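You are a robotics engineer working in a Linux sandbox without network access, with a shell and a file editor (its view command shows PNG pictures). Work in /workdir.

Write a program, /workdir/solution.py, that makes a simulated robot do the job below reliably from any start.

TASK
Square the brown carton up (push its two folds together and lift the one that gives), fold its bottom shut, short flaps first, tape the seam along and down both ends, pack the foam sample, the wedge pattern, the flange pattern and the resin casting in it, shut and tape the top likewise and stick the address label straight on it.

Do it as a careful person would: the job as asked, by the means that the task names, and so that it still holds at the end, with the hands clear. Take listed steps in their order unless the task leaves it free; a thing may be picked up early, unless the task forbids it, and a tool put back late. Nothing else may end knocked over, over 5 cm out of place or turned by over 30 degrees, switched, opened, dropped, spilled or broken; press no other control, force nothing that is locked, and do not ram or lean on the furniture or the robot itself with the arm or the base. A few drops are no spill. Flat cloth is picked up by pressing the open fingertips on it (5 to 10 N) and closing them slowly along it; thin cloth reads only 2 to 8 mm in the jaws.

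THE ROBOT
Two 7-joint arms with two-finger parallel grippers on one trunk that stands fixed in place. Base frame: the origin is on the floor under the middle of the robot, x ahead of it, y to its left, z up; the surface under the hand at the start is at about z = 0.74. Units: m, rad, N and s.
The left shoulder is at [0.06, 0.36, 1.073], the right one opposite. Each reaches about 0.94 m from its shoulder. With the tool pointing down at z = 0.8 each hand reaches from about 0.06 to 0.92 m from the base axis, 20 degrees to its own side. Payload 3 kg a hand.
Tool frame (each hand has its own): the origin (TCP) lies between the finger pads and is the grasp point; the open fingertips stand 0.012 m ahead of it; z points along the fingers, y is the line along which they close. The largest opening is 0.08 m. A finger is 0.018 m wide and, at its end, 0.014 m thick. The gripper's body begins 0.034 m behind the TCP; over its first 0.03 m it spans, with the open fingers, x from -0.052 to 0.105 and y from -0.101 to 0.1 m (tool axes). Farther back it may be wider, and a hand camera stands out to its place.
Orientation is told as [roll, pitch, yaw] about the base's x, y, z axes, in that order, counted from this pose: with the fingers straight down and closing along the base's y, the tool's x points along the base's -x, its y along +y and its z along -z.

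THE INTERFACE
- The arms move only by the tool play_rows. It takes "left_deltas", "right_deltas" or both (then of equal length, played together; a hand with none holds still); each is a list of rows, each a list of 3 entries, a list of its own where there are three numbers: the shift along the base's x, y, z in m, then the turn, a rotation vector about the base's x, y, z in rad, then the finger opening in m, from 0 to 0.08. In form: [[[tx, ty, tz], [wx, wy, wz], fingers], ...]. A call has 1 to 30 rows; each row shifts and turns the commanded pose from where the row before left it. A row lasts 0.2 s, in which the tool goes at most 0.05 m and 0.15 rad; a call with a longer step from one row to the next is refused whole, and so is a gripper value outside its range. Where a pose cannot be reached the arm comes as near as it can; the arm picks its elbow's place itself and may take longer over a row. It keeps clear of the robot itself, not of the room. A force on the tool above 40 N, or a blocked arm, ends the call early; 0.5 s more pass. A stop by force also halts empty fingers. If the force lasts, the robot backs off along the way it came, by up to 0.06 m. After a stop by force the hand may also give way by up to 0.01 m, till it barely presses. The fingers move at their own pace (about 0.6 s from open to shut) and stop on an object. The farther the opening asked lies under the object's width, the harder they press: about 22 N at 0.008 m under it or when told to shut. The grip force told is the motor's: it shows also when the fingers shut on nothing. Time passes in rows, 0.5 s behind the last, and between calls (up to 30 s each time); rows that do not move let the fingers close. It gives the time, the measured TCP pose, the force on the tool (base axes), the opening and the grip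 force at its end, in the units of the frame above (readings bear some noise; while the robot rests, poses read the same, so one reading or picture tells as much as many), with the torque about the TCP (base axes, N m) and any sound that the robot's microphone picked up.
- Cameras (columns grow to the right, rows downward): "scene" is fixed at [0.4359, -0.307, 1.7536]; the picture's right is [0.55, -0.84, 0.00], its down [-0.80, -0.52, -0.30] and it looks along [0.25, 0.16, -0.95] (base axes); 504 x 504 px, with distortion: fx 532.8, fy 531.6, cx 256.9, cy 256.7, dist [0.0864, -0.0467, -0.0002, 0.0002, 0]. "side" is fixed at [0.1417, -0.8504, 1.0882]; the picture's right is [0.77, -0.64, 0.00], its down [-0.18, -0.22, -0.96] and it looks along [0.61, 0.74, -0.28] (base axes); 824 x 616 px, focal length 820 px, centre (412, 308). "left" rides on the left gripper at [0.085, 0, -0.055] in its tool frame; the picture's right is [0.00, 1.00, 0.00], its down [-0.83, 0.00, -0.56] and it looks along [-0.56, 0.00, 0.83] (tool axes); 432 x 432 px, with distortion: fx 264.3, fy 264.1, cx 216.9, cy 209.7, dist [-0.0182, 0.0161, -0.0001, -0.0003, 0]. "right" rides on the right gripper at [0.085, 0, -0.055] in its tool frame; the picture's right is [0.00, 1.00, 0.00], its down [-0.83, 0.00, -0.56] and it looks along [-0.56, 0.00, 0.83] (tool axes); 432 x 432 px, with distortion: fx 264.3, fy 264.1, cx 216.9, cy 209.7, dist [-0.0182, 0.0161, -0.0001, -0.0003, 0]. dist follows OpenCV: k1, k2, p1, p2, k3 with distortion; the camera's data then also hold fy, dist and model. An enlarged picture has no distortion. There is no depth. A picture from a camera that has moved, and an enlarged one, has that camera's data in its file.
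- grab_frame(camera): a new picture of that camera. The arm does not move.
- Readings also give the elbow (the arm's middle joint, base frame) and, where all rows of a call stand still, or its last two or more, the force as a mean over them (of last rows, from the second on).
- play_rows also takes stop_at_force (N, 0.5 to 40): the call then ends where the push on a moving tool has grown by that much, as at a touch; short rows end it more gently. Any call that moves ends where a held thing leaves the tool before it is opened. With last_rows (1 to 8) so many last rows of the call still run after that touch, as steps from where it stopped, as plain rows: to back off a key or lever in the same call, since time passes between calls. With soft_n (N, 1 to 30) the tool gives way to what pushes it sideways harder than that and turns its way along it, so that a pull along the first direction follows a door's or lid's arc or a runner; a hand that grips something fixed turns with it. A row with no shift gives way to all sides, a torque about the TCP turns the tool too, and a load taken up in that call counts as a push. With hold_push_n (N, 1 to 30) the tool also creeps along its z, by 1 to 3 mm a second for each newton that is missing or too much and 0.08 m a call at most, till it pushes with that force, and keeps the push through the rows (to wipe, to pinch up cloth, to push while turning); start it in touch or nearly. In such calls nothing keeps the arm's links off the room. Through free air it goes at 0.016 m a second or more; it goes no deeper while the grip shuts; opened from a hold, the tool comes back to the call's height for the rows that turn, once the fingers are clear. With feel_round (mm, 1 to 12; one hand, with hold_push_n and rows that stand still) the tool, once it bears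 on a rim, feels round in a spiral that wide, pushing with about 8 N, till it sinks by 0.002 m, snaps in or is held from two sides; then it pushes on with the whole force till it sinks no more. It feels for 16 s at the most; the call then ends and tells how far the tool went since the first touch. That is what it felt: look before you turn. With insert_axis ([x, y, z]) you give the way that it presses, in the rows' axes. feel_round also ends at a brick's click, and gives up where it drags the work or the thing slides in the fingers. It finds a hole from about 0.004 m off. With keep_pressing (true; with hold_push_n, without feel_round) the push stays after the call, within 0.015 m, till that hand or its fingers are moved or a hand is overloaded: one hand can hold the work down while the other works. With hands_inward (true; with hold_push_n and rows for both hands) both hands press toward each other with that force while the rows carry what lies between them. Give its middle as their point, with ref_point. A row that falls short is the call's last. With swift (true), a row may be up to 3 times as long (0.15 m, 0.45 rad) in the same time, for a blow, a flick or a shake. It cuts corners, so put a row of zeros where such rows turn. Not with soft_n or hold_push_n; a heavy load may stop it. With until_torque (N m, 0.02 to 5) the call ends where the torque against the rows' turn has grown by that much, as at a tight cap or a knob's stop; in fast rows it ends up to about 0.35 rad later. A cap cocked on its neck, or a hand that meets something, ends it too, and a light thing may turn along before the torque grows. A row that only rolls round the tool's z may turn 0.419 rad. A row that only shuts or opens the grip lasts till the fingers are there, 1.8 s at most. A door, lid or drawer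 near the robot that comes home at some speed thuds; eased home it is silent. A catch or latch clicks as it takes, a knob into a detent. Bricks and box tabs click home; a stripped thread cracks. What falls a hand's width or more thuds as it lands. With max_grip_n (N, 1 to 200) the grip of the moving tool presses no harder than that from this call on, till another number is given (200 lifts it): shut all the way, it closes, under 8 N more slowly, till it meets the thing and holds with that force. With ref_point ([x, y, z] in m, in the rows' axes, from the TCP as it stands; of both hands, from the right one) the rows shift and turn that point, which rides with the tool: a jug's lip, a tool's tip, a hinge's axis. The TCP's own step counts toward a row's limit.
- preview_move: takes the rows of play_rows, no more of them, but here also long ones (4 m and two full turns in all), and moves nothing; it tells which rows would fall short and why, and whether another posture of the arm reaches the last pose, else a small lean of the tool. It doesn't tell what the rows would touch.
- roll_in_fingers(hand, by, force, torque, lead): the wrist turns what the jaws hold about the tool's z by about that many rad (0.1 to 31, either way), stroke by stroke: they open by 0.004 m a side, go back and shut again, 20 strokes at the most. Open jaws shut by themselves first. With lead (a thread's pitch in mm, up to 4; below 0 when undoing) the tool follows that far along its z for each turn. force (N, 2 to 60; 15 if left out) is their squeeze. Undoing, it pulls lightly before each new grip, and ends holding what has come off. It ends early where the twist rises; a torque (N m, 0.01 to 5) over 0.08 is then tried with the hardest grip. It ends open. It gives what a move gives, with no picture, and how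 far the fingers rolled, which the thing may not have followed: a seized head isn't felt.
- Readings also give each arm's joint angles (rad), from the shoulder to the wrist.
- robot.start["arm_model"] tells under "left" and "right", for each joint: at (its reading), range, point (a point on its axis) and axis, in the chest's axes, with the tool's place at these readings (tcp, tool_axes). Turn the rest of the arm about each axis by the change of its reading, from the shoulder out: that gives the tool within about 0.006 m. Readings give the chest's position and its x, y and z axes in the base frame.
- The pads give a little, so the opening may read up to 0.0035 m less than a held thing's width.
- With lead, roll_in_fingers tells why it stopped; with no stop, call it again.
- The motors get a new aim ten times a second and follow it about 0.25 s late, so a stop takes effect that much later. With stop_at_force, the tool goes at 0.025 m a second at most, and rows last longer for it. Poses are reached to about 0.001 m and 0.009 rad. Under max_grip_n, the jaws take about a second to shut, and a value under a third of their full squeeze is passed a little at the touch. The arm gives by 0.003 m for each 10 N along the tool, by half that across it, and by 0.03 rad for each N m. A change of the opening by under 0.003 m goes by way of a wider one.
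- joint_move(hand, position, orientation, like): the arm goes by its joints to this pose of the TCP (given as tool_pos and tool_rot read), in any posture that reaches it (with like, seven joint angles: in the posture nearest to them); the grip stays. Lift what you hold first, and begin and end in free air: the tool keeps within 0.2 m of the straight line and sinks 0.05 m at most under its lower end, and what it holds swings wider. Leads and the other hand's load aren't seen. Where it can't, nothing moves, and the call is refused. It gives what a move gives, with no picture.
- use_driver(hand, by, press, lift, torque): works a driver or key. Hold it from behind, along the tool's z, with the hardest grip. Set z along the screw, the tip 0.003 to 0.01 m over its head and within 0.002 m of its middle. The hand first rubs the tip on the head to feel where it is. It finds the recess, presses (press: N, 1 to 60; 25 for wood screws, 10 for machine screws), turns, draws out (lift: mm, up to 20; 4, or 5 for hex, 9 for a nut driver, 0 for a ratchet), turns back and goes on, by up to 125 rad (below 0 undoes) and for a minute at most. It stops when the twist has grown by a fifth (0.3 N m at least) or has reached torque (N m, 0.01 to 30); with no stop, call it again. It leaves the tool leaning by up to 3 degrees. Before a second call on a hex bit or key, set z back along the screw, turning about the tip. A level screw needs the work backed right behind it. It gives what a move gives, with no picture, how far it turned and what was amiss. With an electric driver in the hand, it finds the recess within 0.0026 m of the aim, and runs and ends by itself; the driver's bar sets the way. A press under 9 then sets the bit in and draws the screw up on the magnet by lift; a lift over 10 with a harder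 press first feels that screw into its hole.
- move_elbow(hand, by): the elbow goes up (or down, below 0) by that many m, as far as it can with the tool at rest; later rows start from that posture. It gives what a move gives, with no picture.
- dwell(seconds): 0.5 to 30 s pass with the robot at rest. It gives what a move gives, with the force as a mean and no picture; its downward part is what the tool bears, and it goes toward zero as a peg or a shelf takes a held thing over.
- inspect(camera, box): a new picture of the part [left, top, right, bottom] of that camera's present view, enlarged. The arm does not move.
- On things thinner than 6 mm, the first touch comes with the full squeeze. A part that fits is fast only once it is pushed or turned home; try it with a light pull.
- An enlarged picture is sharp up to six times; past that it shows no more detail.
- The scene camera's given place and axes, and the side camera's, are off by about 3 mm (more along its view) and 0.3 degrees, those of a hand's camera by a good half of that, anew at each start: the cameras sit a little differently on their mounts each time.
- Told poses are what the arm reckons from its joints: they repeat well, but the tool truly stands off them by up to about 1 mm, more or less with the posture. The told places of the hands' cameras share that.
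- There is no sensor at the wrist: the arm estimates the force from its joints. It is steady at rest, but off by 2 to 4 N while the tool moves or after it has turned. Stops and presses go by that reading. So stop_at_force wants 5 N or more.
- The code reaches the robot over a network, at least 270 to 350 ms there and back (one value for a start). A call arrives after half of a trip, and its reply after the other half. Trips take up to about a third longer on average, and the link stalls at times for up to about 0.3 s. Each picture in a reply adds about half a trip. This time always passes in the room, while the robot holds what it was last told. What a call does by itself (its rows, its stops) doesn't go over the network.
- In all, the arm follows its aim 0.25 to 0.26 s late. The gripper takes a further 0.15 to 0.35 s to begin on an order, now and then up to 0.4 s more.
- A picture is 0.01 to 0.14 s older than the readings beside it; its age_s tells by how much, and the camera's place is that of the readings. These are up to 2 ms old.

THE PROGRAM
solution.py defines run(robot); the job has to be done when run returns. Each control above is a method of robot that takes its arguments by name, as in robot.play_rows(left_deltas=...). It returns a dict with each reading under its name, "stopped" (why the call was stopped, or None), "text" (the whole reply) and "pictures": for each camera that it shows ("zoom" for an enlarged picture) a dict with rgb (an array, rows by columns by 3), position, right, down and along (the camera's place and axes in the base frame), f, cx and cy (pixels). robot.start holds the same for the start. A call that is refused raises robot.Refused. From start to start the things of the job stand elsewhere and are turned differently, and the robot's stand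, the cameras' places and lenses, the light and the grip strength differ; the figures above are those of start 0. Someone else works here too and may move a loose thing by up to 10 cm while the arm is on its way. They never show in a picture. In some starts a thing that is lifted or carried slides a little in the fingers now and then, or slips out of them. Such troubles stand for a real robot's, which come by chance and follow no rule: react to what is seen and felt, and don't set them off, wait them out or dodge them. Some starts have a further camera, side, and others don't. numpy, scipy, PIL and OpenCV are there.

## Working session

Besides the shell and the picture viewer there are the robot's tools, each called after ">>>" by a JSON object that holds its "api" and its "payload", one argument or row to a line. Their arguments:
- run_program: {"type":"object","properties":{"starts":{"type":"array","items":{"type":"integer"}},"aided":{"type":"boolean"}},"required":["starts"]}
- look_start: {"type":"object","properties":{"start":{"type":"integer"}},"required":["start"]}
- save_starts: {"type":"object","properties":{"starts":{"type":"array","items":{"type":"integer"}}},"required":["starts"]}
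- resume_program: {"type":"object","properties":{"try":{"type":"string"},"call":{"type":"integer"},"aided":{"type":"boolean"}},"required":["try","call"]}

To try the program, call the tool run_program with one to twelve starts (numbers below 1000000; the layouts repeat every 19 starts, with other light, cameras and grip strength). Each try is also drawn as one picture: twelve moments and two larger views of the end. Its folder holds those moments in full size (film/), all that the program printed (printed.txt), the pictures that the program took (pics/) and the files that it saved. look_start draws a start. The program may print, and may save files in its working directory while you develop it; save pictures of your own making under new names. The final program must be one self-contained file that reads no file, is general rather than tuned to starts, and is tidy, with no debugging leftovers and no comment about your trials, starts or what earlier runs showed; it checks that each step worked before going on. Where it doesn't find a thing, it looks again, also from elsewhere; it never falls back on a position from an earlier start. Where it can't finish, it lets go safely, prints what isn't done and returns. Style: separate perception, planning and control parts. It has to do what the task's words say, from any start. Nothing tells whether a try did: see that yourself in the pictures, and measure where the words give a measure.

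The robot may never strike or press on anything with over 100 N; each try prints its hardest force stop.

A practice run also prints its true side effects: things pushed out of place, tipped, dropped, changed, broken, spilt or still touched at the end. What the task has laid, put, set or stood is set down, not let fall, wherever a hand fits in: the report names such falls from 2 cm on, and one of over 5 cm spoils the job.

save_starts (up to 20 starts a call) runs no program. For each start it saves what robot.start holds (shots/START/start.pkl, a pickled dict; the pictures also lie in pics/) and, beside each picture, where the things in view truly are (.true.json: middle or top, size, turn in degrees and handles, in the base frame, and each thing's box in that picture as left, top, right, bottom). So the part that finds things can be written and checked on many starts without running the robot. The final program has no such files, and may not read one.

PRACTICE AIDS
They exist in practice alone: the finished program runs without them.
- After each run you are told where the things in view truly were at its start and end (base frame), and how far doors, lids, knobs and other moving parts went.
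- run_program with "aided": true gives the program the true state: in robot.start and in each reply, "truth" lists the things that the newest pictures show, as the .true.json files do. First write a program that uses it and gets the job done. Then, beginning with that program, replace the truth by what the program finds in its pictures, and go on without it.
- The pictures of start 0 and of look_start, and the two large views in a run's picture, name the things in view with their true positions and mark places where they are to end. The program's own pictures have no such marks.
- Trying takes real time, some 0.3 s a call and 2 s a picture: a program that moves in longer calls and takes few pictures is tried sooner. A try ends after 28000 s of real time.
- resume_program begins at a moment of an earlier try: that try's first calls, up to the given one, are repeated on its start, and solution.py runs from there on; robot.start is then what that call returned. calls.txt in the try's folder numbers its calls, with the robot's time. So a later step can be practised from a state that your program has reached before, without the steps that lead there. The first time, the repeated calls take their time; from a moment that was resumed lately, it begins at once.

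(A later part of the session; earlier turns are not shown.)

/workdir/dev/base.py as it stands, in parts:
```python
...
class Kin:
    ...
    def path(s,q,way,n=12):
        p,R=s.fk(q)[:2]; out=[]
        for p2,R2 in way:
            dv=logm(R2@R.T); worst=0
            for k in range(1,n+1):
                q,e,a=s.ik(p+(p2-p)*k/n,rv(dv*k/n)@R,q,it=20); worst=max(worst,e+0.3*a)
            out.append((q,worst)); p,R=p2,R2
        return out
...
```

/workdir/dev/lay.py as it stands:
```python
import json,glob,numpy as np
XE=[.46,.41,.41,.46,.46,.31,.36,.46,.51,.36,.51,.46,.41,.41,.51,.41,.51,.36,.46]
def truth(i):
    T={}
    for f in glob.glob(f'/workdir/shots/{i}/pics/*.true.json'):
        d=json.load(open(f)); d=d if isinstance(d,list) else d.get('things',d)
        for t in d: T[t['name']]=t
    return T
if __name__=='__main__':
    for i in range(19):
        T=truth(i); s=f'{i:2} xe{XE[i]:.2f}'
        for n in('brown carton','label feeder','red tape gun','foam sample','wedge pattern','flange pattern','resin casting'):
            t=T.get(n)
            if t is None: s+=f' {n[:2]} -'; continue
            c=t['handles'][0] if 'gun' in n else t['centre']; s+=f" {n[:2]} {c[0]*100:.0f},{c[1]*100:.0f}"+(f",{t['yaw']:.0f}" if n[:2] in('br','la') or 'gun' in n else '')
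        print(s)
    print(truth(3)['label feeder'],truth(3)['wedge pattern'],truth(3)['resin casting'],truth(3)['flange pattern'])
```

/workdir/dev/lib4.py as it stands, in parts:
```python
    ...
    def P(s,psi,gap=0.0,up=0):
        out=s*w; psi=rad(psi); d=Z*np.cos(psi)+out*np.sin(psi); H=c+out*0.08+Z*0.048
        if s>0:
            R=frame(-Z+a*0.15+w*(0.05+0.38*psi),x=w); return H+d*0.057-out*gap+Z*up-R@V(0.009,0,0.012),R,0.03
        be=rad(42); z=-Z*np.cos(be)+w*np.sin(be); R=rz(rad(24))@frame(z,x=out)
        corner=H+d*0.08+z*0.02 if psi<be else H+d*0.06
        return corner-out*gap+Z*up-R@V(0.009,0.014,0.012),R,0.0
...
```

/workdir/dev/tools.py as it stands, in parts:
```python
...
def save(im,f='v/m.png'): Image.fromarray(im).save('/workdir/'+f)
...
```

```bash
mkdir -p /workdir/src; cd /workdir
cat > src/1_geometry.py <<'E'
"""Square up, tape, pack and label a folding carton with two arms.

The parts are geometry, perception, planning, control and the job itself.
Lengths are in metres and angles in degrees.  The carton's own frame lies on
the table under its middle, with x along the seam to the robot's right and y
away from the robot.
"""
import itertools
import re
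from typing import NamedTuple, Optional

import cv2
import numpy as np
from scipy.spatial import cKDTree
from scipy.spatial.transform import Rotation

# ======================================================================
# Geometry: helpers and the shapes of the things
# ======================================================================

X, Y, Z = np.eye(3)
DOWN = np.diag([-1.0, 1.0, -1.0])
HANDS = ("left", "right")
TABLE = 0.74

CARD = 0.0035                    # thickness of the board
LENGTH, WIDTH, FLAP = 0.22, 0.16, 0.08
END = LENGTH / 2 + CARD          # outside of an end wall
SIDE = WIDTH / 2 + CARD          # outside of a long wall
SHORT_HINGE, LONG_HINGE = 0.044, 0.048   # from the middle of the walls
SHUT = LONG_HINGE + CARD / 2     # outside of a shut end
STILTS = LONG_HINGE + FLAP + 0.001       # the middle, standing on open flaps
FLOOR = 0.008                    # inside floor over the table
FLAT_MIDDLE = 0.08               # middle of the flat carton from its front wall's
OPEN, CLOSED = (0, 0, 0, 0), (90, 90, 90, 90)   # left, right, near, far flap
LABEL_LENGTH, LABEL_WIDTH, FEEDER_HEIGHT = 0.114, 0.076, 0.075


class Trouble(Exception):
    """A step did not go as planned."""


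def vec(*values):
    return np.array(values, float)


def unit(v):
    return np.asarray(v, float) / np.linalg.norm(v)


def sin(angle):
    return np.sin(np.radians(angle))


def cos(angle):
    return np.cos(np.radians(angle))


def wrap(angle, period=360):
    return (angle + period / 2) % period - period / 2


def heading(angle):
    return vec(cos(angle), sin(angle), 0)


def bearing(v):
    return np.degrees(np.arctan2(v[1], v[0]))


def spin(axis, angle):
    """Rotation about a unit axis."""
    cross = np.cross(np.eye(3), axis)
    return np.eye(3) + sin(angle) * cross + (1 - cos(angle)) * cross @ cross


def rotation_vector(matrix):
    return Rotation.from_matrix(matrix).as_rotvec()


def frame(z, x):
    """Tool orientation with the fingers along z and the camera toward x."""
    z = unit(z)
    x = unit(x - z * (x @ z))
    return np.column_stack([x, np.cross(z, x), z])


class Place(NamedTuple):
    """A position and direction on the table."""
    x: float
    y: float
    yaw: float

    @property
    def origin(self):
        return vec(self.x, self.y, TABLE)

    @property
    def axes(self):
        c, s = cos(self.yaw), sin(self.yaw)
        return np.array([[c, -s, 0], [s, c, 0], [0, 0, 1]])

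    def to_base(self, points):
        return np.asarray(points) @ self.axes.T + self.origin

    def to_local(self, points):
        return (np.asarray(points) - self.origin) @ self.axes

    def moved(self, dx, dy, turn=0.0):
        return Place(self.x + dx, self.y + dy, wrap(self.yaw + turn))

    def toward(self, other, share):
        return self.moved(share * (other.x - self.x), share * (other.y - self.y),
                          share * wrap(other.yaw - self.yaw))

    def distance(self, other):
        return np.hypot(self.x - other.x, self.y - other.y)


class Pose(NamedTuple):
    """A tool pose, with the finger opening and the least number of rows to reach it."""
    p: np.ndarray
    R: np.ndarray
    grip: Optional[float] = None
    rows: int = 1

    def shifted(self, offset):
        return self._replace(p=self.p + offset)

    def up(self, height):
        return self.shifted(Z * height)

    def jaws(self, grip):
        return self._replace(grip=grip)

    def slow(self, rows):
        return self._replace(rows=rows)

    def at(self, place):
        """This pose, given in a place's frame, in the base frame."""
        return self._replace(p=place.to_base(self.p), R=place.axes @ self.R)

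    def carry(self, points):
        return np.asarray(points) @ self.R.T + self.p


def block(lo, hi):
    return np.array(list(itertools.product(*zip(lo, hi))), float)


def prism(outline, bottom, top):
    return np.array([(x, y, z) for z in (bottom, top) for x, y in outline])


def oval(rx, ry, power=2.0, centre=(0, 0), corners=20):
    angles = np.arange(corners) * 360 / corners
    shape = [np.sign(v) * np.abs(v) ** (2 / power) for v in (cos(angles), sin(angles))]
    return np.column_stack(shape) * (rx, ry) + centre


def slab(corner, *edges):
    return corner + block((0, 0, 0), (1, 1, 1)) @ np.array(edges)


def carton_panels(angle, lower, upper):
    """The twelve panels, with the tube along y and the front wall's inside at z = 0.

    The walls are opened to the angle; lower and upper hold the flaps' folds.
    """
    rise = X * cos(angle) + Z * sin(angle)
    out = X * sin(angle) - Z * cos(angle)
    corner = -X * LENGTH / 2
    walls = [(corner, rise * WIDTH, -out, SHORT_HINGE),
             (-corner, rise * WIDTH, out, SHORT_HINGE),
             (corner, X * LENGTH, -Z, LONG_HINGE),
             (corner + rise * WIDTH, X * LENGTH, Z, LONG_HINGE)]
    panels = []
    for index, (start, span, outward, hinge) in enumerate(walls):
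        panels.append(slab(start - Y * hinge, span, Y * 2 * hinge, outward * CARD))
        slot = unit(span) * 0.003
        for end, fold in ((-Y, lower[index]), (Y, upper[index])):
            along = end * cos(fold) - outward * sin(fold)
            face = (outward * cos(fold) + end * sin(fold)) * CARD
            root = start + slot + end * hinge + (outward * CARD - face) / 2
            panels.append(slab(root, span - 2 * slot, along * FLAP, face))
    return panels


def lying_carton(angle, near=OPEN):
    return [p + Z * CARD for p in carton_panels(angle, near, OPEN)]


def standing_carton(middle, upper):
    """The squared carton on its open flaps (middle STILTS) or on its shut bottom (SHUT)."""
    lower = OPEN if middle == STILTS else CLOSED
    return [p[:, [0, 2, 1]] + vec(0, -WIDTH / 2, middle)
            for p in carton_panels(90, lower, upper)]


def hand_parts(opening):
    """The gripper in its tool frame; the first four parts are the fingers."""
    half = opening / 2
    finger = [block((-0.009, half, -0.010), (0.009, half + 0.014, 0.012)),
              block((-0.010, half + 0.003, -0.034), (0.010, half + 0.026, -0.010))]
    return finger + [part * (1, -1, 1) for part in finger] + [
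        block((-0.026, -0.101, -0.100), (0.026, 0.101, -0.034)),
        block((0.070, -0.018, -0.080), (0.108, 0.018, -0.045)),
        block((-0.055, -0.020, -0.080), (-0.030, 0.020, -0.040)),
        block((-0.050, -0.050, -0.270), (0.050, 0.050, -0.100))]


class Item(NamedTuple):
    """A thing to pack, as it rests on the table."""
    colour: str
    parts: list
    grip_at: float = 0.0         # along its length
    grip_width: float = 0.0      # where it is not the whole width
    round: bool = False

    @property
    def lo(self):
        return np.vstack(self.parts).min(0)

    @property
    def hi(self):
        return np.vstack(self.parts).max(0)

    def tumbled(self, axis, angle):
        parts = [part @ spin(axis, angle).T for part in self.parts]
        lo, hi = np.vstack(parts).min(0), np.vstack(parts).max(0)
        base = vec(*(lo + hi)[:2] / 2, lo[2])
        return Item(self.colour, [part - base for part in parts])


ITEMS = {
    "foam sample": Item("green", [block((-0.04, -0.0225, 0), (0.04, 0.0225, 0.03))]),
    "wedge pattern": Item("yellow", [prism([(-0.04, -0.021), (0.04, -0.021), (0.04, -0.007),
                                            (-0.02, 0.021), (-0.04, 0.021)], 0, 0.026)], -0.012),
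    "flange pattern": Item("red", [prism(oval(0.027, 0.027), 0, 0.017),
                                   prism(oval(0.016, 0.016), 0.017, 0.03)], 0.0, 0.033, True),
    "resin casting": Item("blue", [prism(oval(0.034, 0.018, 2.8), 0, 0.034)]),
}

# The tape gun on its side, with x along the handle toward the roller.
GUN_AXIS = 0.029                 # height of its middle plane
GUN_GRIP = 0.058
GUN_HANDLE = block((-0.058, -0.0105, GUN_AXIS - 0.016), (0.069, 0.0105, GUN_AXIS + 0.016))
GUN_ROLL = prism(oval(0.054, 0.054, centre=(0.130, 0.027), corners=28), 0.005, 0.053)
GUN_ROLLER = vec(0.2355, -0.034, GUN_AXIS)
ROLLER_RADIUS = 0.012

# The label with x along its length, away from its free end, and the feeder under it.
LABEL = block((-LABEL_LENGTH / 2, -LABEL_WIDTH / 2, -0.0001),
              (LABEL_LENGTH / 2, LABEL_WIDTH / 2, 0.0001))
FEEDER = block((-0.034, -0.06, 0), (0.084, 0.06, FEEDER_HEIGHT))
E
cat > src/2_perception.py <<'E'


# ======================================================================
# Perception: colours, outlines and model fitting
# ======================================================================

# Hue, its tolerance and the least strength, against the table as white.
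COLOURS = {"card": (34, 14, 0.18), "tape": (37, 12, 0.57), "gun": (17, 32, 0.52),
           "red": (0, 17, 0.30), "yellow": (54, 11, 0.36), "green": (172, 22, 0.17),
           "blue": (-146, 22, 0.30)}


def ramp(value, width):
    return np.clip(0.5 + value / width, 0, 1).astype(np.float32)


class View:
    """One picture with its camera."""

    def __init__(self, picture, white=None):
        self.position = np.array(picture["position"], float)
        self.axes = np.array([picture[key] for key in ("right", "down", "along")], float)
        self.focal = vec(picture["f"], picture.get("fy", picture["f"]))
        self.centre = vec(picture["cx"], picture["cy"]) - 0.5
        self.radial = picture.get("dist", (0, 0))[:2]
        self.rgb = cv2.GaussianBlur(np.asarray(picture["rgb"], np.float32), (0, 0), 0.6)
        self.clear = np.ones(self.rgb.shape[:2], np.float32)
        self.white = self.table_colour() if white is None else white
        self.maps = {}

    def project(self, points):
        local = (np.asarray(points) - self.position) @ self.axes.T
        flat = np.clip(local[..., :2] / np.maximum(local[..., 2:], 1e-3), -9, 9)
        square = np.minimum((flat ** 2).sum(-1, keepdims=True), 1.4)
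        return self.centre + self.focal * flat * (
            1 + self.radial[0] * square + self.radial[1] * square ** 2)

    def read(self, image, pixels):
        """The image's values at the pixels; zero outside."""
        pixels = np.asarray(pixels, np.float32)
        flat = pixels.reshape(-1, 2)
        padded = np.zeros((len(flat) // 1024 * 1024 + 1024, 2), np.float32)
        padded[:len(flat)] = flat
        values = cv2.remap(image, padded.reshape(-1, 1024, 2), None, cv2.INTER_LINEAR)
        values = values.reshape(len(padded), -1)[:len(flat)]
        return values.reshape(pixels.shape[:-1] + image.shape[2:])

    def hide(self, parts, margin=3):
        """Leave out of account what these parts cover."""
        for part in parts:
            hull = cv2.convexHull(np.round(self.project(part)).astype(np.int32))
            cv2.fillConvexPoly(self.clear, hull, 0)
            cv2.polylines(self.clear, [hull], True, 0, 2 * margin)

    def table_colour(self):
        """The colour of the bright, least tinted ground in front of the robot."""
        ground = np.mgrid[0.3:0.9:0.01, -0.7:0.3:0.01, TABLE:TABLE + 0.5].reshape(3, -1).T
        colours = self.read(self.rgb, self.project(ground))
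        colours = colours[colours.min(1) > 15]
        if len(colours) < 100:
            colours = self.rgb.reshape(-1, 3) + 1
        colours = colours[colours.sum(1) >= np.percentile(colours.sum(1), 40)]
        warmth = np.log(colours[:, 0] / colours[:, 2])
        return np.median(colours[warmth < np.percentile(warmth, 15) + 0.2], axis=0)

    def likeness(self, colour):
        """For each pixel, from 0 to 1, how much it looks like the named colour."""
        if not self.maps:
            level = self.rgb / self.white
            red, green, blue = np.moveaxis(np.log(level + 0.04), -1, 0)
            a, b = red - (green + blue) / 2, (green - blue) * 0.866
            self.maps = {"hue": np.degrees(np.arctan2(b, a)).astype(np.float32),
                         "strength": np.hypot(a, b).astype(np.float32),
                         "light": level.mean(-1).astype(np.float32)}
        if colour not in self.maps:
            hue, strength, light = (self.maps[key] for key in ("hue", "strength", "light"))
            if colour == "paper":
                self.maps[colour] = ramp(light - 0.8, 0.3) * ramp(0.22 - strength, 0.1)
            elif colour == "dark":
                self.maps[colour] = ramp(0.62 - light, 0.2) * ramp(0.33 - strength, 0.1)
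            else:
                middle, tolerance, least = COLOURS[colour]
                self.maps[colour] = (ramp(tolerance - np.abs(wrap(hue - middle)), tolerance / 2)
                                     * ramp(strength - least, least) * ramp(light - 0.07, 0.06))
        return self.maps[colour]

    def find_edges(self, colour, pixels, normals, reach):
        """How far along each normal the colour ends, and whether it does."""
        steps = np.arange(-reach - 3, reach + 3.01, 0.5)
        lines = pixels[:, None] + normals[:, None] * steps[:, None]
        profile = self.read(self.likeness(colour), lines) * 1.0
        usable = self.read(self.clear, lines) > 0.99
        total = np.cumsum(profile, axis=1)
        middle = np.arange(6, len(steps) - 6)
        fall = (total[:, middle - 1] - total[:, middle - 6]
                - total[:, middle + 5] + total[:, middle]) / 5
        fall *= usable[:, middle - 5] & usable[:, middle + 5]
        best = (fall * (1 - 0.35 * np.abs(steps[middle]) / reach)).argmax(1)
        rows = np.arange(len(pixels))
        window = self.read(self.rgb, lines[rows[:, None], middle[best, None] + np.arange(-5, 6)])
        change = np.einsum("nkc,nc->nk", np.diff(window, axis=1), window[:, -1] - window[:, 0])
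        weight = np.maximum(change, 0) ** 2 + 1e-6
        fine = weight @ (np.arange(-4.5, 5) / 2) / weight.sum(1)
        return steps[middle[best]] + fine, fall[rows, best] > 0.35


def outline(view, parts, spacing=5.0):
    """Points on the visible outline of convex parts: two corners, a share and a normal each."""
    pixels = view.project(np.vstack(parts))
    starts = np.cumsum([0] + [len(part) for part in parts])
    hulls, found = [], []
    for start, stop in zip(starts, starts[1:]):
        ring = start + cv2.convexHull(pixels[start:stop].astype(np.float32),
                                      returnPoints=False).ravel()
        edges = pixels[np.roll(ring, -1)] - pixels[ring]
        lengths = np.linalg.norm(edges, axis=1) + 1e-9
        normals = np.column_stack([edges[:, 1], -edges[:, 0]]) / lengths[:, None]
        hulls.append((normals, (normals * pixels[ring]).sum(1)))
        marks = np.arange(spacing / 2, min(lengths.sum(), 4000), spacing)
        ends = np.cumsum(lengths)
        edge = np.searchsorted(ends, marks)
        found.append((ring[edge], np.roll(ring, -1)[edge],
                      1 - (ends[edge] - marks) / lengths[edge], normals[edge]))
    first, second, share, normals = (np.concatenate(column) for column in zip(*found))
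    spots = pixels[first] + share[:, None] * (pixels[second] - pixels[first])
    keep = ((view.read(view.clear, spots + 3 * normals) > 0.99)
            & (view.read(view.clear, spots - 3 * normals) > 0.99))
    for planes, offsets in hulls:
        for gap in (0.7, 3.0):
            keep &= ((spots + gap * normals) @ planes.T - offsets).max(1) > 0
    return first[keep], second[keep], share[keep, None], normals[keep]


class Fit(NamedTuple):
    values: np.ndarray
    score: float                 # share of the visible outline that was matched
    count: int                   # number of visible outline points


def fit(views, colour, model, guess, spread, reaches=(14, 9, 6, 4, 3, 3), spacing=5.0):
    """Move a model, a function from values to convex parts, onto the colour's outline."""
    guess, spread = np.array(guess, float), np.array(spread, float)
    values, score, count = guess, 0.0, 0
    for reach in reaches:
        parts = model(values)
        clouds = np.array([np.vstack(parts)] + [np.vstack(model(values + step))
                                                for step in np.diag(spread * 0.01)])
        slopes, errors, count = [], [], 0
        for view in views:
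            first, second, share, normals = outline(view, parts, spacing)
            if not len(first):
                continue
            pixels = view.project(clouds)
            spots = pixels[:, first] + share * (pixels[:, second] - pixels[:, first])
            offsets, seen = view.find_edges(colour, spots[0], normals, reach)
            slopes.append((((spots[1:] - spots[0]) * normals).sum(-1).T / 0.01)[seen])
            errors.append(offsets[seen])
            count += len(first)
        if sum(map(len, errors)) < 6:
            return Fit(values, 0.0, count)
        slopes, errors = np.vstack(slopes), np.concatenate(errors)
        step = np.zeros(len(values))
        for width in (reach, reach / 2, reach / 3, reach / 4):
            weighted = slopes.T / (1 + ((errors - slopes @ step) / width) ** 2)
            step = np.linalg.solve(weighted @ slopes + 4 * np.eye(len(step)),
                                   weighted @ errors - 4 * (values - guess) / spread)
        values = values + step * spread
        score = np.sum(np.abs(errors - slopes @ step) < 1.6) / count
    return Fit(values, score, count)


def placed(parts):
    """The model of rigid parts standing at (x, y, yaw)."""
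    return lambda values: [Place(*values[:3]).to_base(part) for part in parts]


def evidence(views, colour, points):
    """From -1 to 1, whether the views show the colour at the points; 0 where unseen."""
    total, weight = 0.0, 0.0
    for view in views:
        pixels = view.project(points)
        clear = view.read(view.clear, pixels)
        total = total + clear * (2 * view.read(view.likeness(colour), pixels) - 1)
        weight = weight + clear
    return total / np.maximum(weight, 1)


def inner_points(parts, count):
    """Points spread through the parts, out to their corners."""
    rng = np.random.default_rng(0)
    sizes = vec(*[np.prod(np.sort(np.ptp(part, axis=0))[1:]) for part in parts])
    return np.vstack([rng.dirichlet(np.full(len(part), 1.6 / len(part)), share) @ part
                      for part, share in zip(parts, np.ceil(count * sizes / sizes.sum()).astype(int))])


def search(views, marks, area, yaws, step, keep=3):
    """The most likely places in the area (x0, x1, y0, y1) for points of given colours."""
    grid = np.mgrid[area[0]:area[1]:step, area[2]:area[3]:step, TABLE:TABLE + 0.5].reshape(3, -1).T
    total = sum(len(points) for _, points in marks)
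    found = []
    for yaw in yaws:
        turned = [(colour, points @ spin(Z, yaw).T) for colour, points in marks]
        colour, points = turned[0]
        sample = points[::max(1, len(points) // 8)]
        spots = grid[evidence(views, colour, grid[:, None] + sample).mean(1) > -0.2]
        if len(spots):
            scores = sum(evidence(views, colour, spots[:, None] + points).sum(1)
                         for colour, points in turned) / total
            found += [(scores[i], Place(*spots[i, :2], yaw)) for i in np.argsort(-scores)[:40]]
    best = []
    for score, place in sorted(found, reverse=True):
        if len(best) < keep and score > 0.1 and all(
                place.distance(other) > 0.04 or abs(wrap(place.yaw - other.yaw)) > 40
                for other in best):
            best.append(place)
    return best


def around(place, reach):
    return place.x - reach, place.x + reach, place.y - reach, place.y + reach


def best_fit(views, colour, model, guesses, spread, least, **options):
    """The best of the fits from several guesses, or None where none is good."""
    fits = [fit(views, colour, model, guess, spread, **options) for guess in guesses]
    fits = [f for f in fits if f.score >= least and f.count >= 12]
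    return max(fits, key=lambda f: f.score, default=None)
E
cat > /tmp/t1.py <<'E'
import sys,glob,json,time; sys.path.insert(0,'/workdir/dev')
exec(open('/workdir/src/1_geometry.py').read()+open('/workdir/src/2_perception.py').read())
from lay import XE,truth
from PIL import Image
def load(f):
    c=json.load(open(f+'.json')); c['rgb']=np.array(Image.open(f+'.png').convert('RGB')); return c
def handview(f,opening=0.08,white=None):
    v=View(load(f),white); A=np.array([[0,1,0],[-0.829,0,-0.559],[-0.559,0,0.829]]); R=v.axes.T@A; P=Pose(v.position-R@vec(0.085,0,-0.055),R)
    v.hide([P.carry(p) for p in hand_parts(opening)[:4]]); return v
def draw(v,parts,im=None,k=2):
    if im is None: im=cv2.resize((v.rgb*(0.6+0.4*v.clear[...,None])).astype(np.uint8),None,fx=k,fy=k,interpolation=cv2.INTER_CUBIC)
    a,b,s,n=outline(v,parts,3); p=v.project(np.vstack(parts))
    for q in p[a]+s*(p[b]-p[a]): cv2.circle(im,tuple(int(round(x)) for x in (q+0.5)*k-0.5),0,(0,255,255),1)
    return im
if __name__=='__main__':
  E={}; ims=[]; t0=time.time()
  for i in range(19):
    T=truth(i)
    for cam in HANDS:
        v=handview(f'/workdir/shots/{i}/pics/000_{cam}'); im=None
        for n,it in list(ITEMS.items())+[('brown carton',Item('card',lying_carton(2)))]:
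            if n not in T: continue
            t=T[n]; u=v.project(vec(*t['centre']))
            if not(25<u[0]<405 and 25<u[1]<270): continue
            g=search([v],[(it.colour,inner_points(it.parts,150 if 'carton' in n else 40))],(XE[i],XE[i]+.45,-.55,.33),[0] if it.round else range(0,360,10 if 'carton' in n else 30),0.01)
            f=best_fit([v],it.colour,placed(it.parts),g,(0.02,0.02,20),0.3,spacing=5 if 'carton' in n else 2.5)
            if f is None: print(i,cam,n,'none',len(g)); continue
            p=Place(*f.values); tp=Place(*t['centre'][:2],t['yaw'])
            if 'carton' in n: e=p.to_base(X*.08)-tp.to_base(X*.08)
            else: e=p.origin-tp.origin
            E.setdefault(n,[]).append([e[0]*1e3,e[1]*1e3,0 if it.round else wrap(p.yaw-tp.yaw,360 if 'wedge' in n else 180),f.score]); im=draw(v,placed(it.parts)(f.values),im)
        if im is not None and (i,cam) in((11,'right'),(7,'left')): ims.append(im)
  np.set_printoptions(precision=2,suppress=True)
  for n,e in E.items(): e=np.array(e); print(n,len(e),'mean',e.mean(0),'sd',e.std(0),'max',np.abs(e).max(0),'minscore',e[:,3].min())
  print(time.time()-t0); Image.fromarray(np.hstack(ims)).save('/workdir/v/m.png')
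E
python3 /tmp/t1.py
```

```text
foam sample 19 mean [0.25 0.45 0.15 0.98] sd [3.01 1.72 0.82 0.03] max [7.4  5.14 1.97 1.  ] minscore 0.8488372093023255
wedge pattern 13 mean [0.06 0.23 0.35 0.95] sd [2.6  1.39 0.66 0.04] max [5.55 2.81 1.59 1.  ] minscore 0.8586956521739131
flange pattern 18 mean [-0.39  0.18  0.    1.  ] sd [2.48 1.92 0.   0.  ] max [5.37 4.68 0.   1.  ] minscore 1.0
resin casting 13 mean [0.29 0.06 0.27 0.94] sd [2.63 1.19 0.79 0.09] max [4.66 2.07 1.73 1.  ] minscore 0.7794117647058824
brown carton 18 mean [-0.97  0.43 -0.    0.92] sd [2.39 2.69 0.47 0.09] max [6.52 9.46 0.97 1.  ] minscore 0.6918918918918919
33.36493182182312
```

View /workdir/v/m.png

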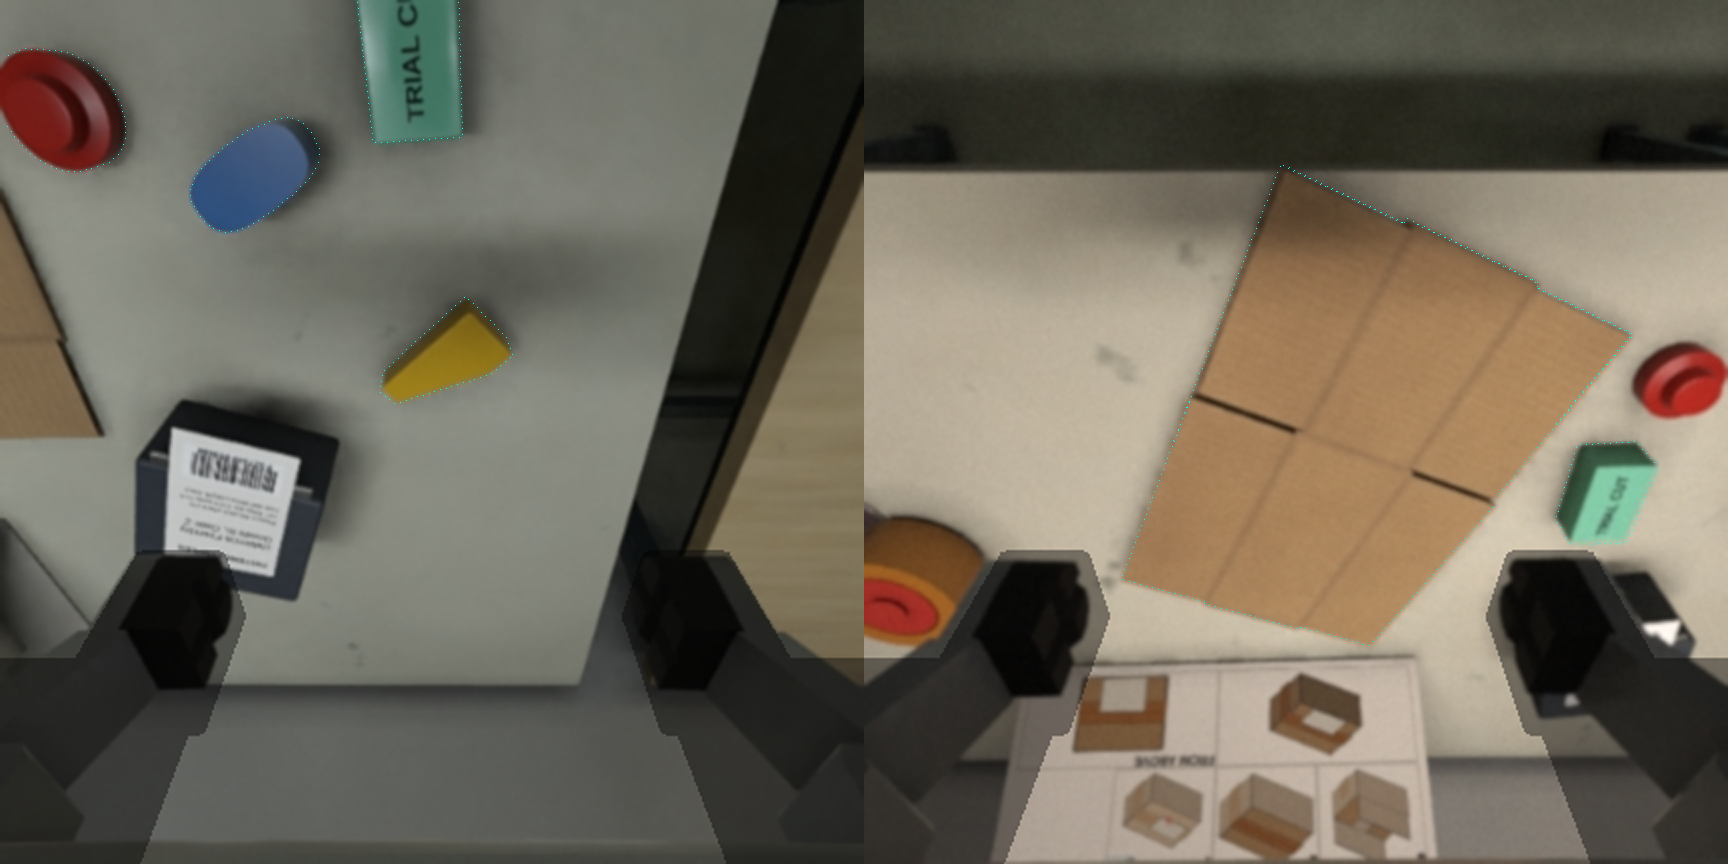

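```bash
cd /workdir; ls; ls src dev; wc -l src/* dev/*.py; cat src/1_geometry.py
```

```text
__pycache__
dev
mk.sh
mont.py
pics
runs
shots
show.sh
solution.py
src
start0
tab.py
v
dev:
base.py
e1.py
e10.py
e11.py
e12.py
e13.py
e2.py
e3.py
e4.py
e5.py
e6.py
e7.py
e8.py
e9.py
lay.py
lib1.py
lib2.py
lib3.py
lib4.py
lib5.py
tools.py

src:
1_geometry.py
2_perception.py
  255 src/1_geometry.py
  227 src/2_perception.py
  187 dev/base.py
   22 dev/e1.py
   28 dev/e10.py
   26 dev/e11.py
   15 dev/e12.py
   17 dev/e13.py
   49 dev/e2.py
   46 dev/e3.py
    6 dev/e4.py
    3 dev/e5.py
   17 dev/e6.py
    9 dev/e7.py
    6 dev/e8.py
    7 dev/e9.py
   17 dev/lay.py
   51 dev/lib1.py
   47 dev/lib2.py
   18 dev/lib3.py
   54 dev/lib4.py
   22 dev/lib5.py
   45 dev/tools.py
 1174 total
"""Square up, tape, pack and label a folding carton with two arms.

The parts are geometry, perception, planning, control and the job itself.
Lengths are in metres and angles in degrees.  The carton's own frame lies on
the table under its middle, with x along the seam to the robot's right and y
away from the robot.
"""
import itertools
import re
from typing import NamedTuple, Optional

import cv2
import numpy as np
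from scipy.spatial import cKDTree
from scipy.spatial.transform import Rotation

# ======================================================================
# Geometry: helpers and the shapes of the things
# ======================================================================

X, Y, Z = np.eye(3)
DOWN = np.diag([-1.0, 1.0, -1.0])
HANDS = ("left", "right")
TABLE = 0.74

CARD = 0.0035                    # thickness of the board
LENGTH, WIDTH, FLAP = 0.22, 0.16, 0.08
END = LENGTH / 2 + CARD          # outside of an end wall
SIDE = WIDTH / 2 + CARD          # outside of a long wall
SHORT_HINGE, LONG_HINGE = 0.044, 0.048   # from the middle of the walls
SHUT = LONG_HINGE + CARD / 2     # outside of a shut end
STILTS = LONG_HINGE + FLAP + 0.001       # the middle, standing on open flaps
FLOOR = 0.008                    # inside floor over the table
FLAT_MIDDLE = 0.08               # middle of the flat carton from its front wall's
OPEN, CLOSED = (0, 0, 0, 0), (90, 90, 90, 90)   # left, right, near, far flap
LABEL_LENGTH, LABEL_WIDTH, FEEDER_HEIGHT = 0.114, 0.076, 0.075


class Trouble(Exception):
    """A step did not go as planned."""


def vec(*values):
    return np.array(values, float)


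def unit(v):
    return np.asarray(v, float) / np.linalg.norm(v)


def sin(angle):
    return np.sin(np.radians(angle))


def cos(angle):
    return np.cos(np.radians(angle))


def wrap(angle, period=360):
    return (angle + period / 2) % period - period / 2


def heading(angle):
    return vec(cos(angle), sin(angle), 0)


def bearing(v):
    return np.degrees(np.arctan2(v[1], v[0]))


def spin(axis, angle):
    """Rotation about a unit axis."""
    cross = np.cross(np.eye(3), axis)
    return np.eye(3) + sin(angle) * cross + (1 - cos(angle)) * cross @ cross


def rotation_vector(matrix):
    return Rotation.from_matrix(matrix).as_rotvec()


def frame(z, x):
    """Tool orientation with the fingers along z and the camera toward x."""
    z = unit(z)
    x = unit(x - z * (x @ z))
    return np.column_stack([x, np.cross(z, x), z])


class Place(NamedTuple):
    """A position and direction on the table."""
    x: float
    y: float
    yaw: float

    @property
    def origin(self):
        return vec(self.x, self.y, TABLE)

    @property
    def axes(self):
        c, s = cos(self.yaw), sin(self.yaw)
        return np.array([[c, -s, 0], [s, c, 0], [0, 0, 1]])

    def to_base(self, points):
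        return np.asarray(points) @ self.axes.T + self.origin

    def to_local(self, points):
        return (np.asarray(points) - self.origin) @ self.axes

    def moved(self, dx, dy, turn=0.0):
        return Place(self.x + dx, self.y + dy, wrap(self.yaw + turn))

    def toward(self, other, share):
        return self.moved(share * (other.x - self.x), share * (other.y - self.y),
                          share * wrap(other.yaw - self.yaw))

    def distance(self, other):
        return np.hypot(self.x - other.x, self.y - other.y)


class Pose(NamedTuple):
    """A tool pose, with the finger opening and the least number of rows to reach it."""
    p: np.ndarray
    R: np.ndarray
    grip: Optional[float] = None
    rows: int = 1

    def shifted(self, offset):
        return self._replace(p=self.p + offset)

    def up(self, height):
        return self.shifted(Z * height)

    def jaws(self, grip):
        return self._replace(grip=grip)

    def slow(self, rows):
        return self._replace(rows=rows)

    def at(self, place):
        """This pose, given in a place's frame, in the base frame."""
        return self._replace(p=place.to_base(self.p), R=place.axes @ self.R)

    def carry(self, points):
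        return np.asarray(points) @ self.R.T + self.p


def block(lo, hi):
    return np.array(list(itertools.product(*zip(lo, hi))), float)


def prism(outline, bottom, top):
    return np.array([(x, y, z) for z in (bottom, top) for x, y in outline])


def oval(rx, ry, power=2.0, centre=(0, 0), corners=20):
    angles = np.arange(corners) * 360 / corners
    shape = [np.sign(v) * np.abs(v) ** (2 / power) for v in (cos(angles), sin(angles))]
    return np.column_stack(shape) * (rx, ry) + centre


def slab(corner, *edges):
    return corner + block((0, 0, 0), (1, 1, 1)) @ np.array(edges)


def carton_panels(angle, lower, upper):
    """The twelve panels, with the tube along y and the front wall's inside at z = 0.

    The walls are opened to the angle; lower and upper hold the flaps' folds.
    """
    rise = X * cos(angle) + Z * sin(angle)
    out = X * sin(angle) - Z * cos(angle)
    corner = -X * LENGTH / 2
    walls = [(corner, rise * WIDTH, -out, SHORT_HINGE),
             (-corner, rise * WIDTH, out, SHORT_HINGE),
             (corner, X * LENGTH, -Z, LONG_HINGE),
             (corner + rise * WIDTH, X * LENGTH, Z, LONG_HINGE)]
    panels = []
    for index, (start, span, outward, hinge) in enumerate(walls):
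        panels.append(slab(start - Y * hinge, span, Y * 2 * hinge, outward * CARD))
        slot = unit(span) * 0.003
        for end, fold in ((-Y, lower[index]), (Y, upper[index])):
            along = end * cos(fold) - outward * sin(fold)
            face = (outward * cos(fold) + end * sin(fold)) * CARD
            root = start + slot + end * hinge + (outward * CARD - face) / 2
            panels.append(slab(root, span - 2 * slot, along * FLAP, face))
    return panels


def lying_carton(angle, near=OPEN):
    return [p + Z * CARD for p in carton_panels(angle, near, OPEN)]


def standing_carton(middle, upper):
    """The squared carton on its open flaps (middle STILTS) or on its shut bottom (SHUT)."""
    lower = OPEN if middle == STILTS else CLOSED
    return [p[:, [0, 2, 1]] + vec(0, -WIDTH / 2, middle)
            for p in carton_panels(90, lower, upper)]


def hand_parts(opening):
    """The gripper in its tool frame; the first four parts are the fingers."""
    half = opening / 2
    finger = [block((-0.009, half, -0.010), (0.009, half + 0.014, 0.012)),
              block((-0.010, half + 0.003, -0.034), (0.010, half + 0.026, -0.010))]
    return finger + [part * (1, -1, 1) for part in finger] + [
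        block((-0.026, -0.101, -0.100), (0.026, 0.101, -0.034)),
        block((0.070, -0.018, -0.080), (0.108, 0.018, -0.045)),
        block((-0.055, -0.020, -0.080), (-0.030, 0.020, -0.040)),
        block((-0.050, -0.050, -0.270), (0.050, 0.050, -0.100))]


class Item(NamedTuple):
    """A thing to pack, as it rests on the table."""
    colour: str
    parts: list
    grip_at: float = 0.0         # along its length
    grip_width: float = 0.0      # where it is not the whole width
    round: bool = False

    @property
    def lo(self):
        return np.vstack(self.parts).min(0)

    @property
    def hi(self):
        return np.vstack(self.parts).max(0)

    def tumbled(self, axis, angle):
        parts = [part @ spin(axis, angle).T for part in self.parts]
        lo, hi = np.vstack(parts).min(0), np.vstack(parts).max(0)
        base = vec(*(lo + hi)[:2] / 2, lo[2])
        return Item(self.colour, [part - base for part in parts])


ITEMS = {
    "foam sample": Item("green", [block((-0.04, -0.0225, 0), (0.04, 0.0225, 0.03))]),
    "wedge pattern": Item("yellow", [prism([(-0.04, -0.021), (0.04, -0.021), (0.04, -0.007),
                                            (-0.02, 0.021), (-0.04, 0.021)], 0, 0.026)], -0.012),
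    "flange pattern": Item("red", [prism(oval(0.027, 0.027), 0, 0.017),
                                   prism(oval(0.016, 0.016), 0.017, 0.03)], 0.0, 0.033, True),
    "resin casting": Item("blue", [prism(oval(0.034, 0.018, 2.8), 0, 0.034)]),
}

# The tape gun on its side, with x along the handle toward the roller.
GUN_AXIS = 0.029                 # height of its middle plane
GUN_GRIP = 0.058
GUN_HANDLE = block((-0.058, -0.0105, GUN_AXIS - 0.016), (0.069, 0.0105, GUN_AXIS + 0.016))
GUN_ROLL = prism(oval(0.054, 0.054, centre=(0.130, 0.027), corners=28), 0.005, 0.053)
GUN_ROLLER = vec(0.2355, -0.034, GUN_AXIS)
ROLLER_RADIUS = 0.012

# The label with x along its length, away from its free end, and the feeder under it.
LABEL = block((-LABEL_LENGTH / 2, -LABEL_WIDTH / 2, -0.0001),
              (LABEL_LENGTH / 2, LABEL_WIDTH / 2, 0.0001))
FEEDER = block((-0.034, -0.06, 0), (0.084, 0.06, FEEDER_HEIGHT))
```

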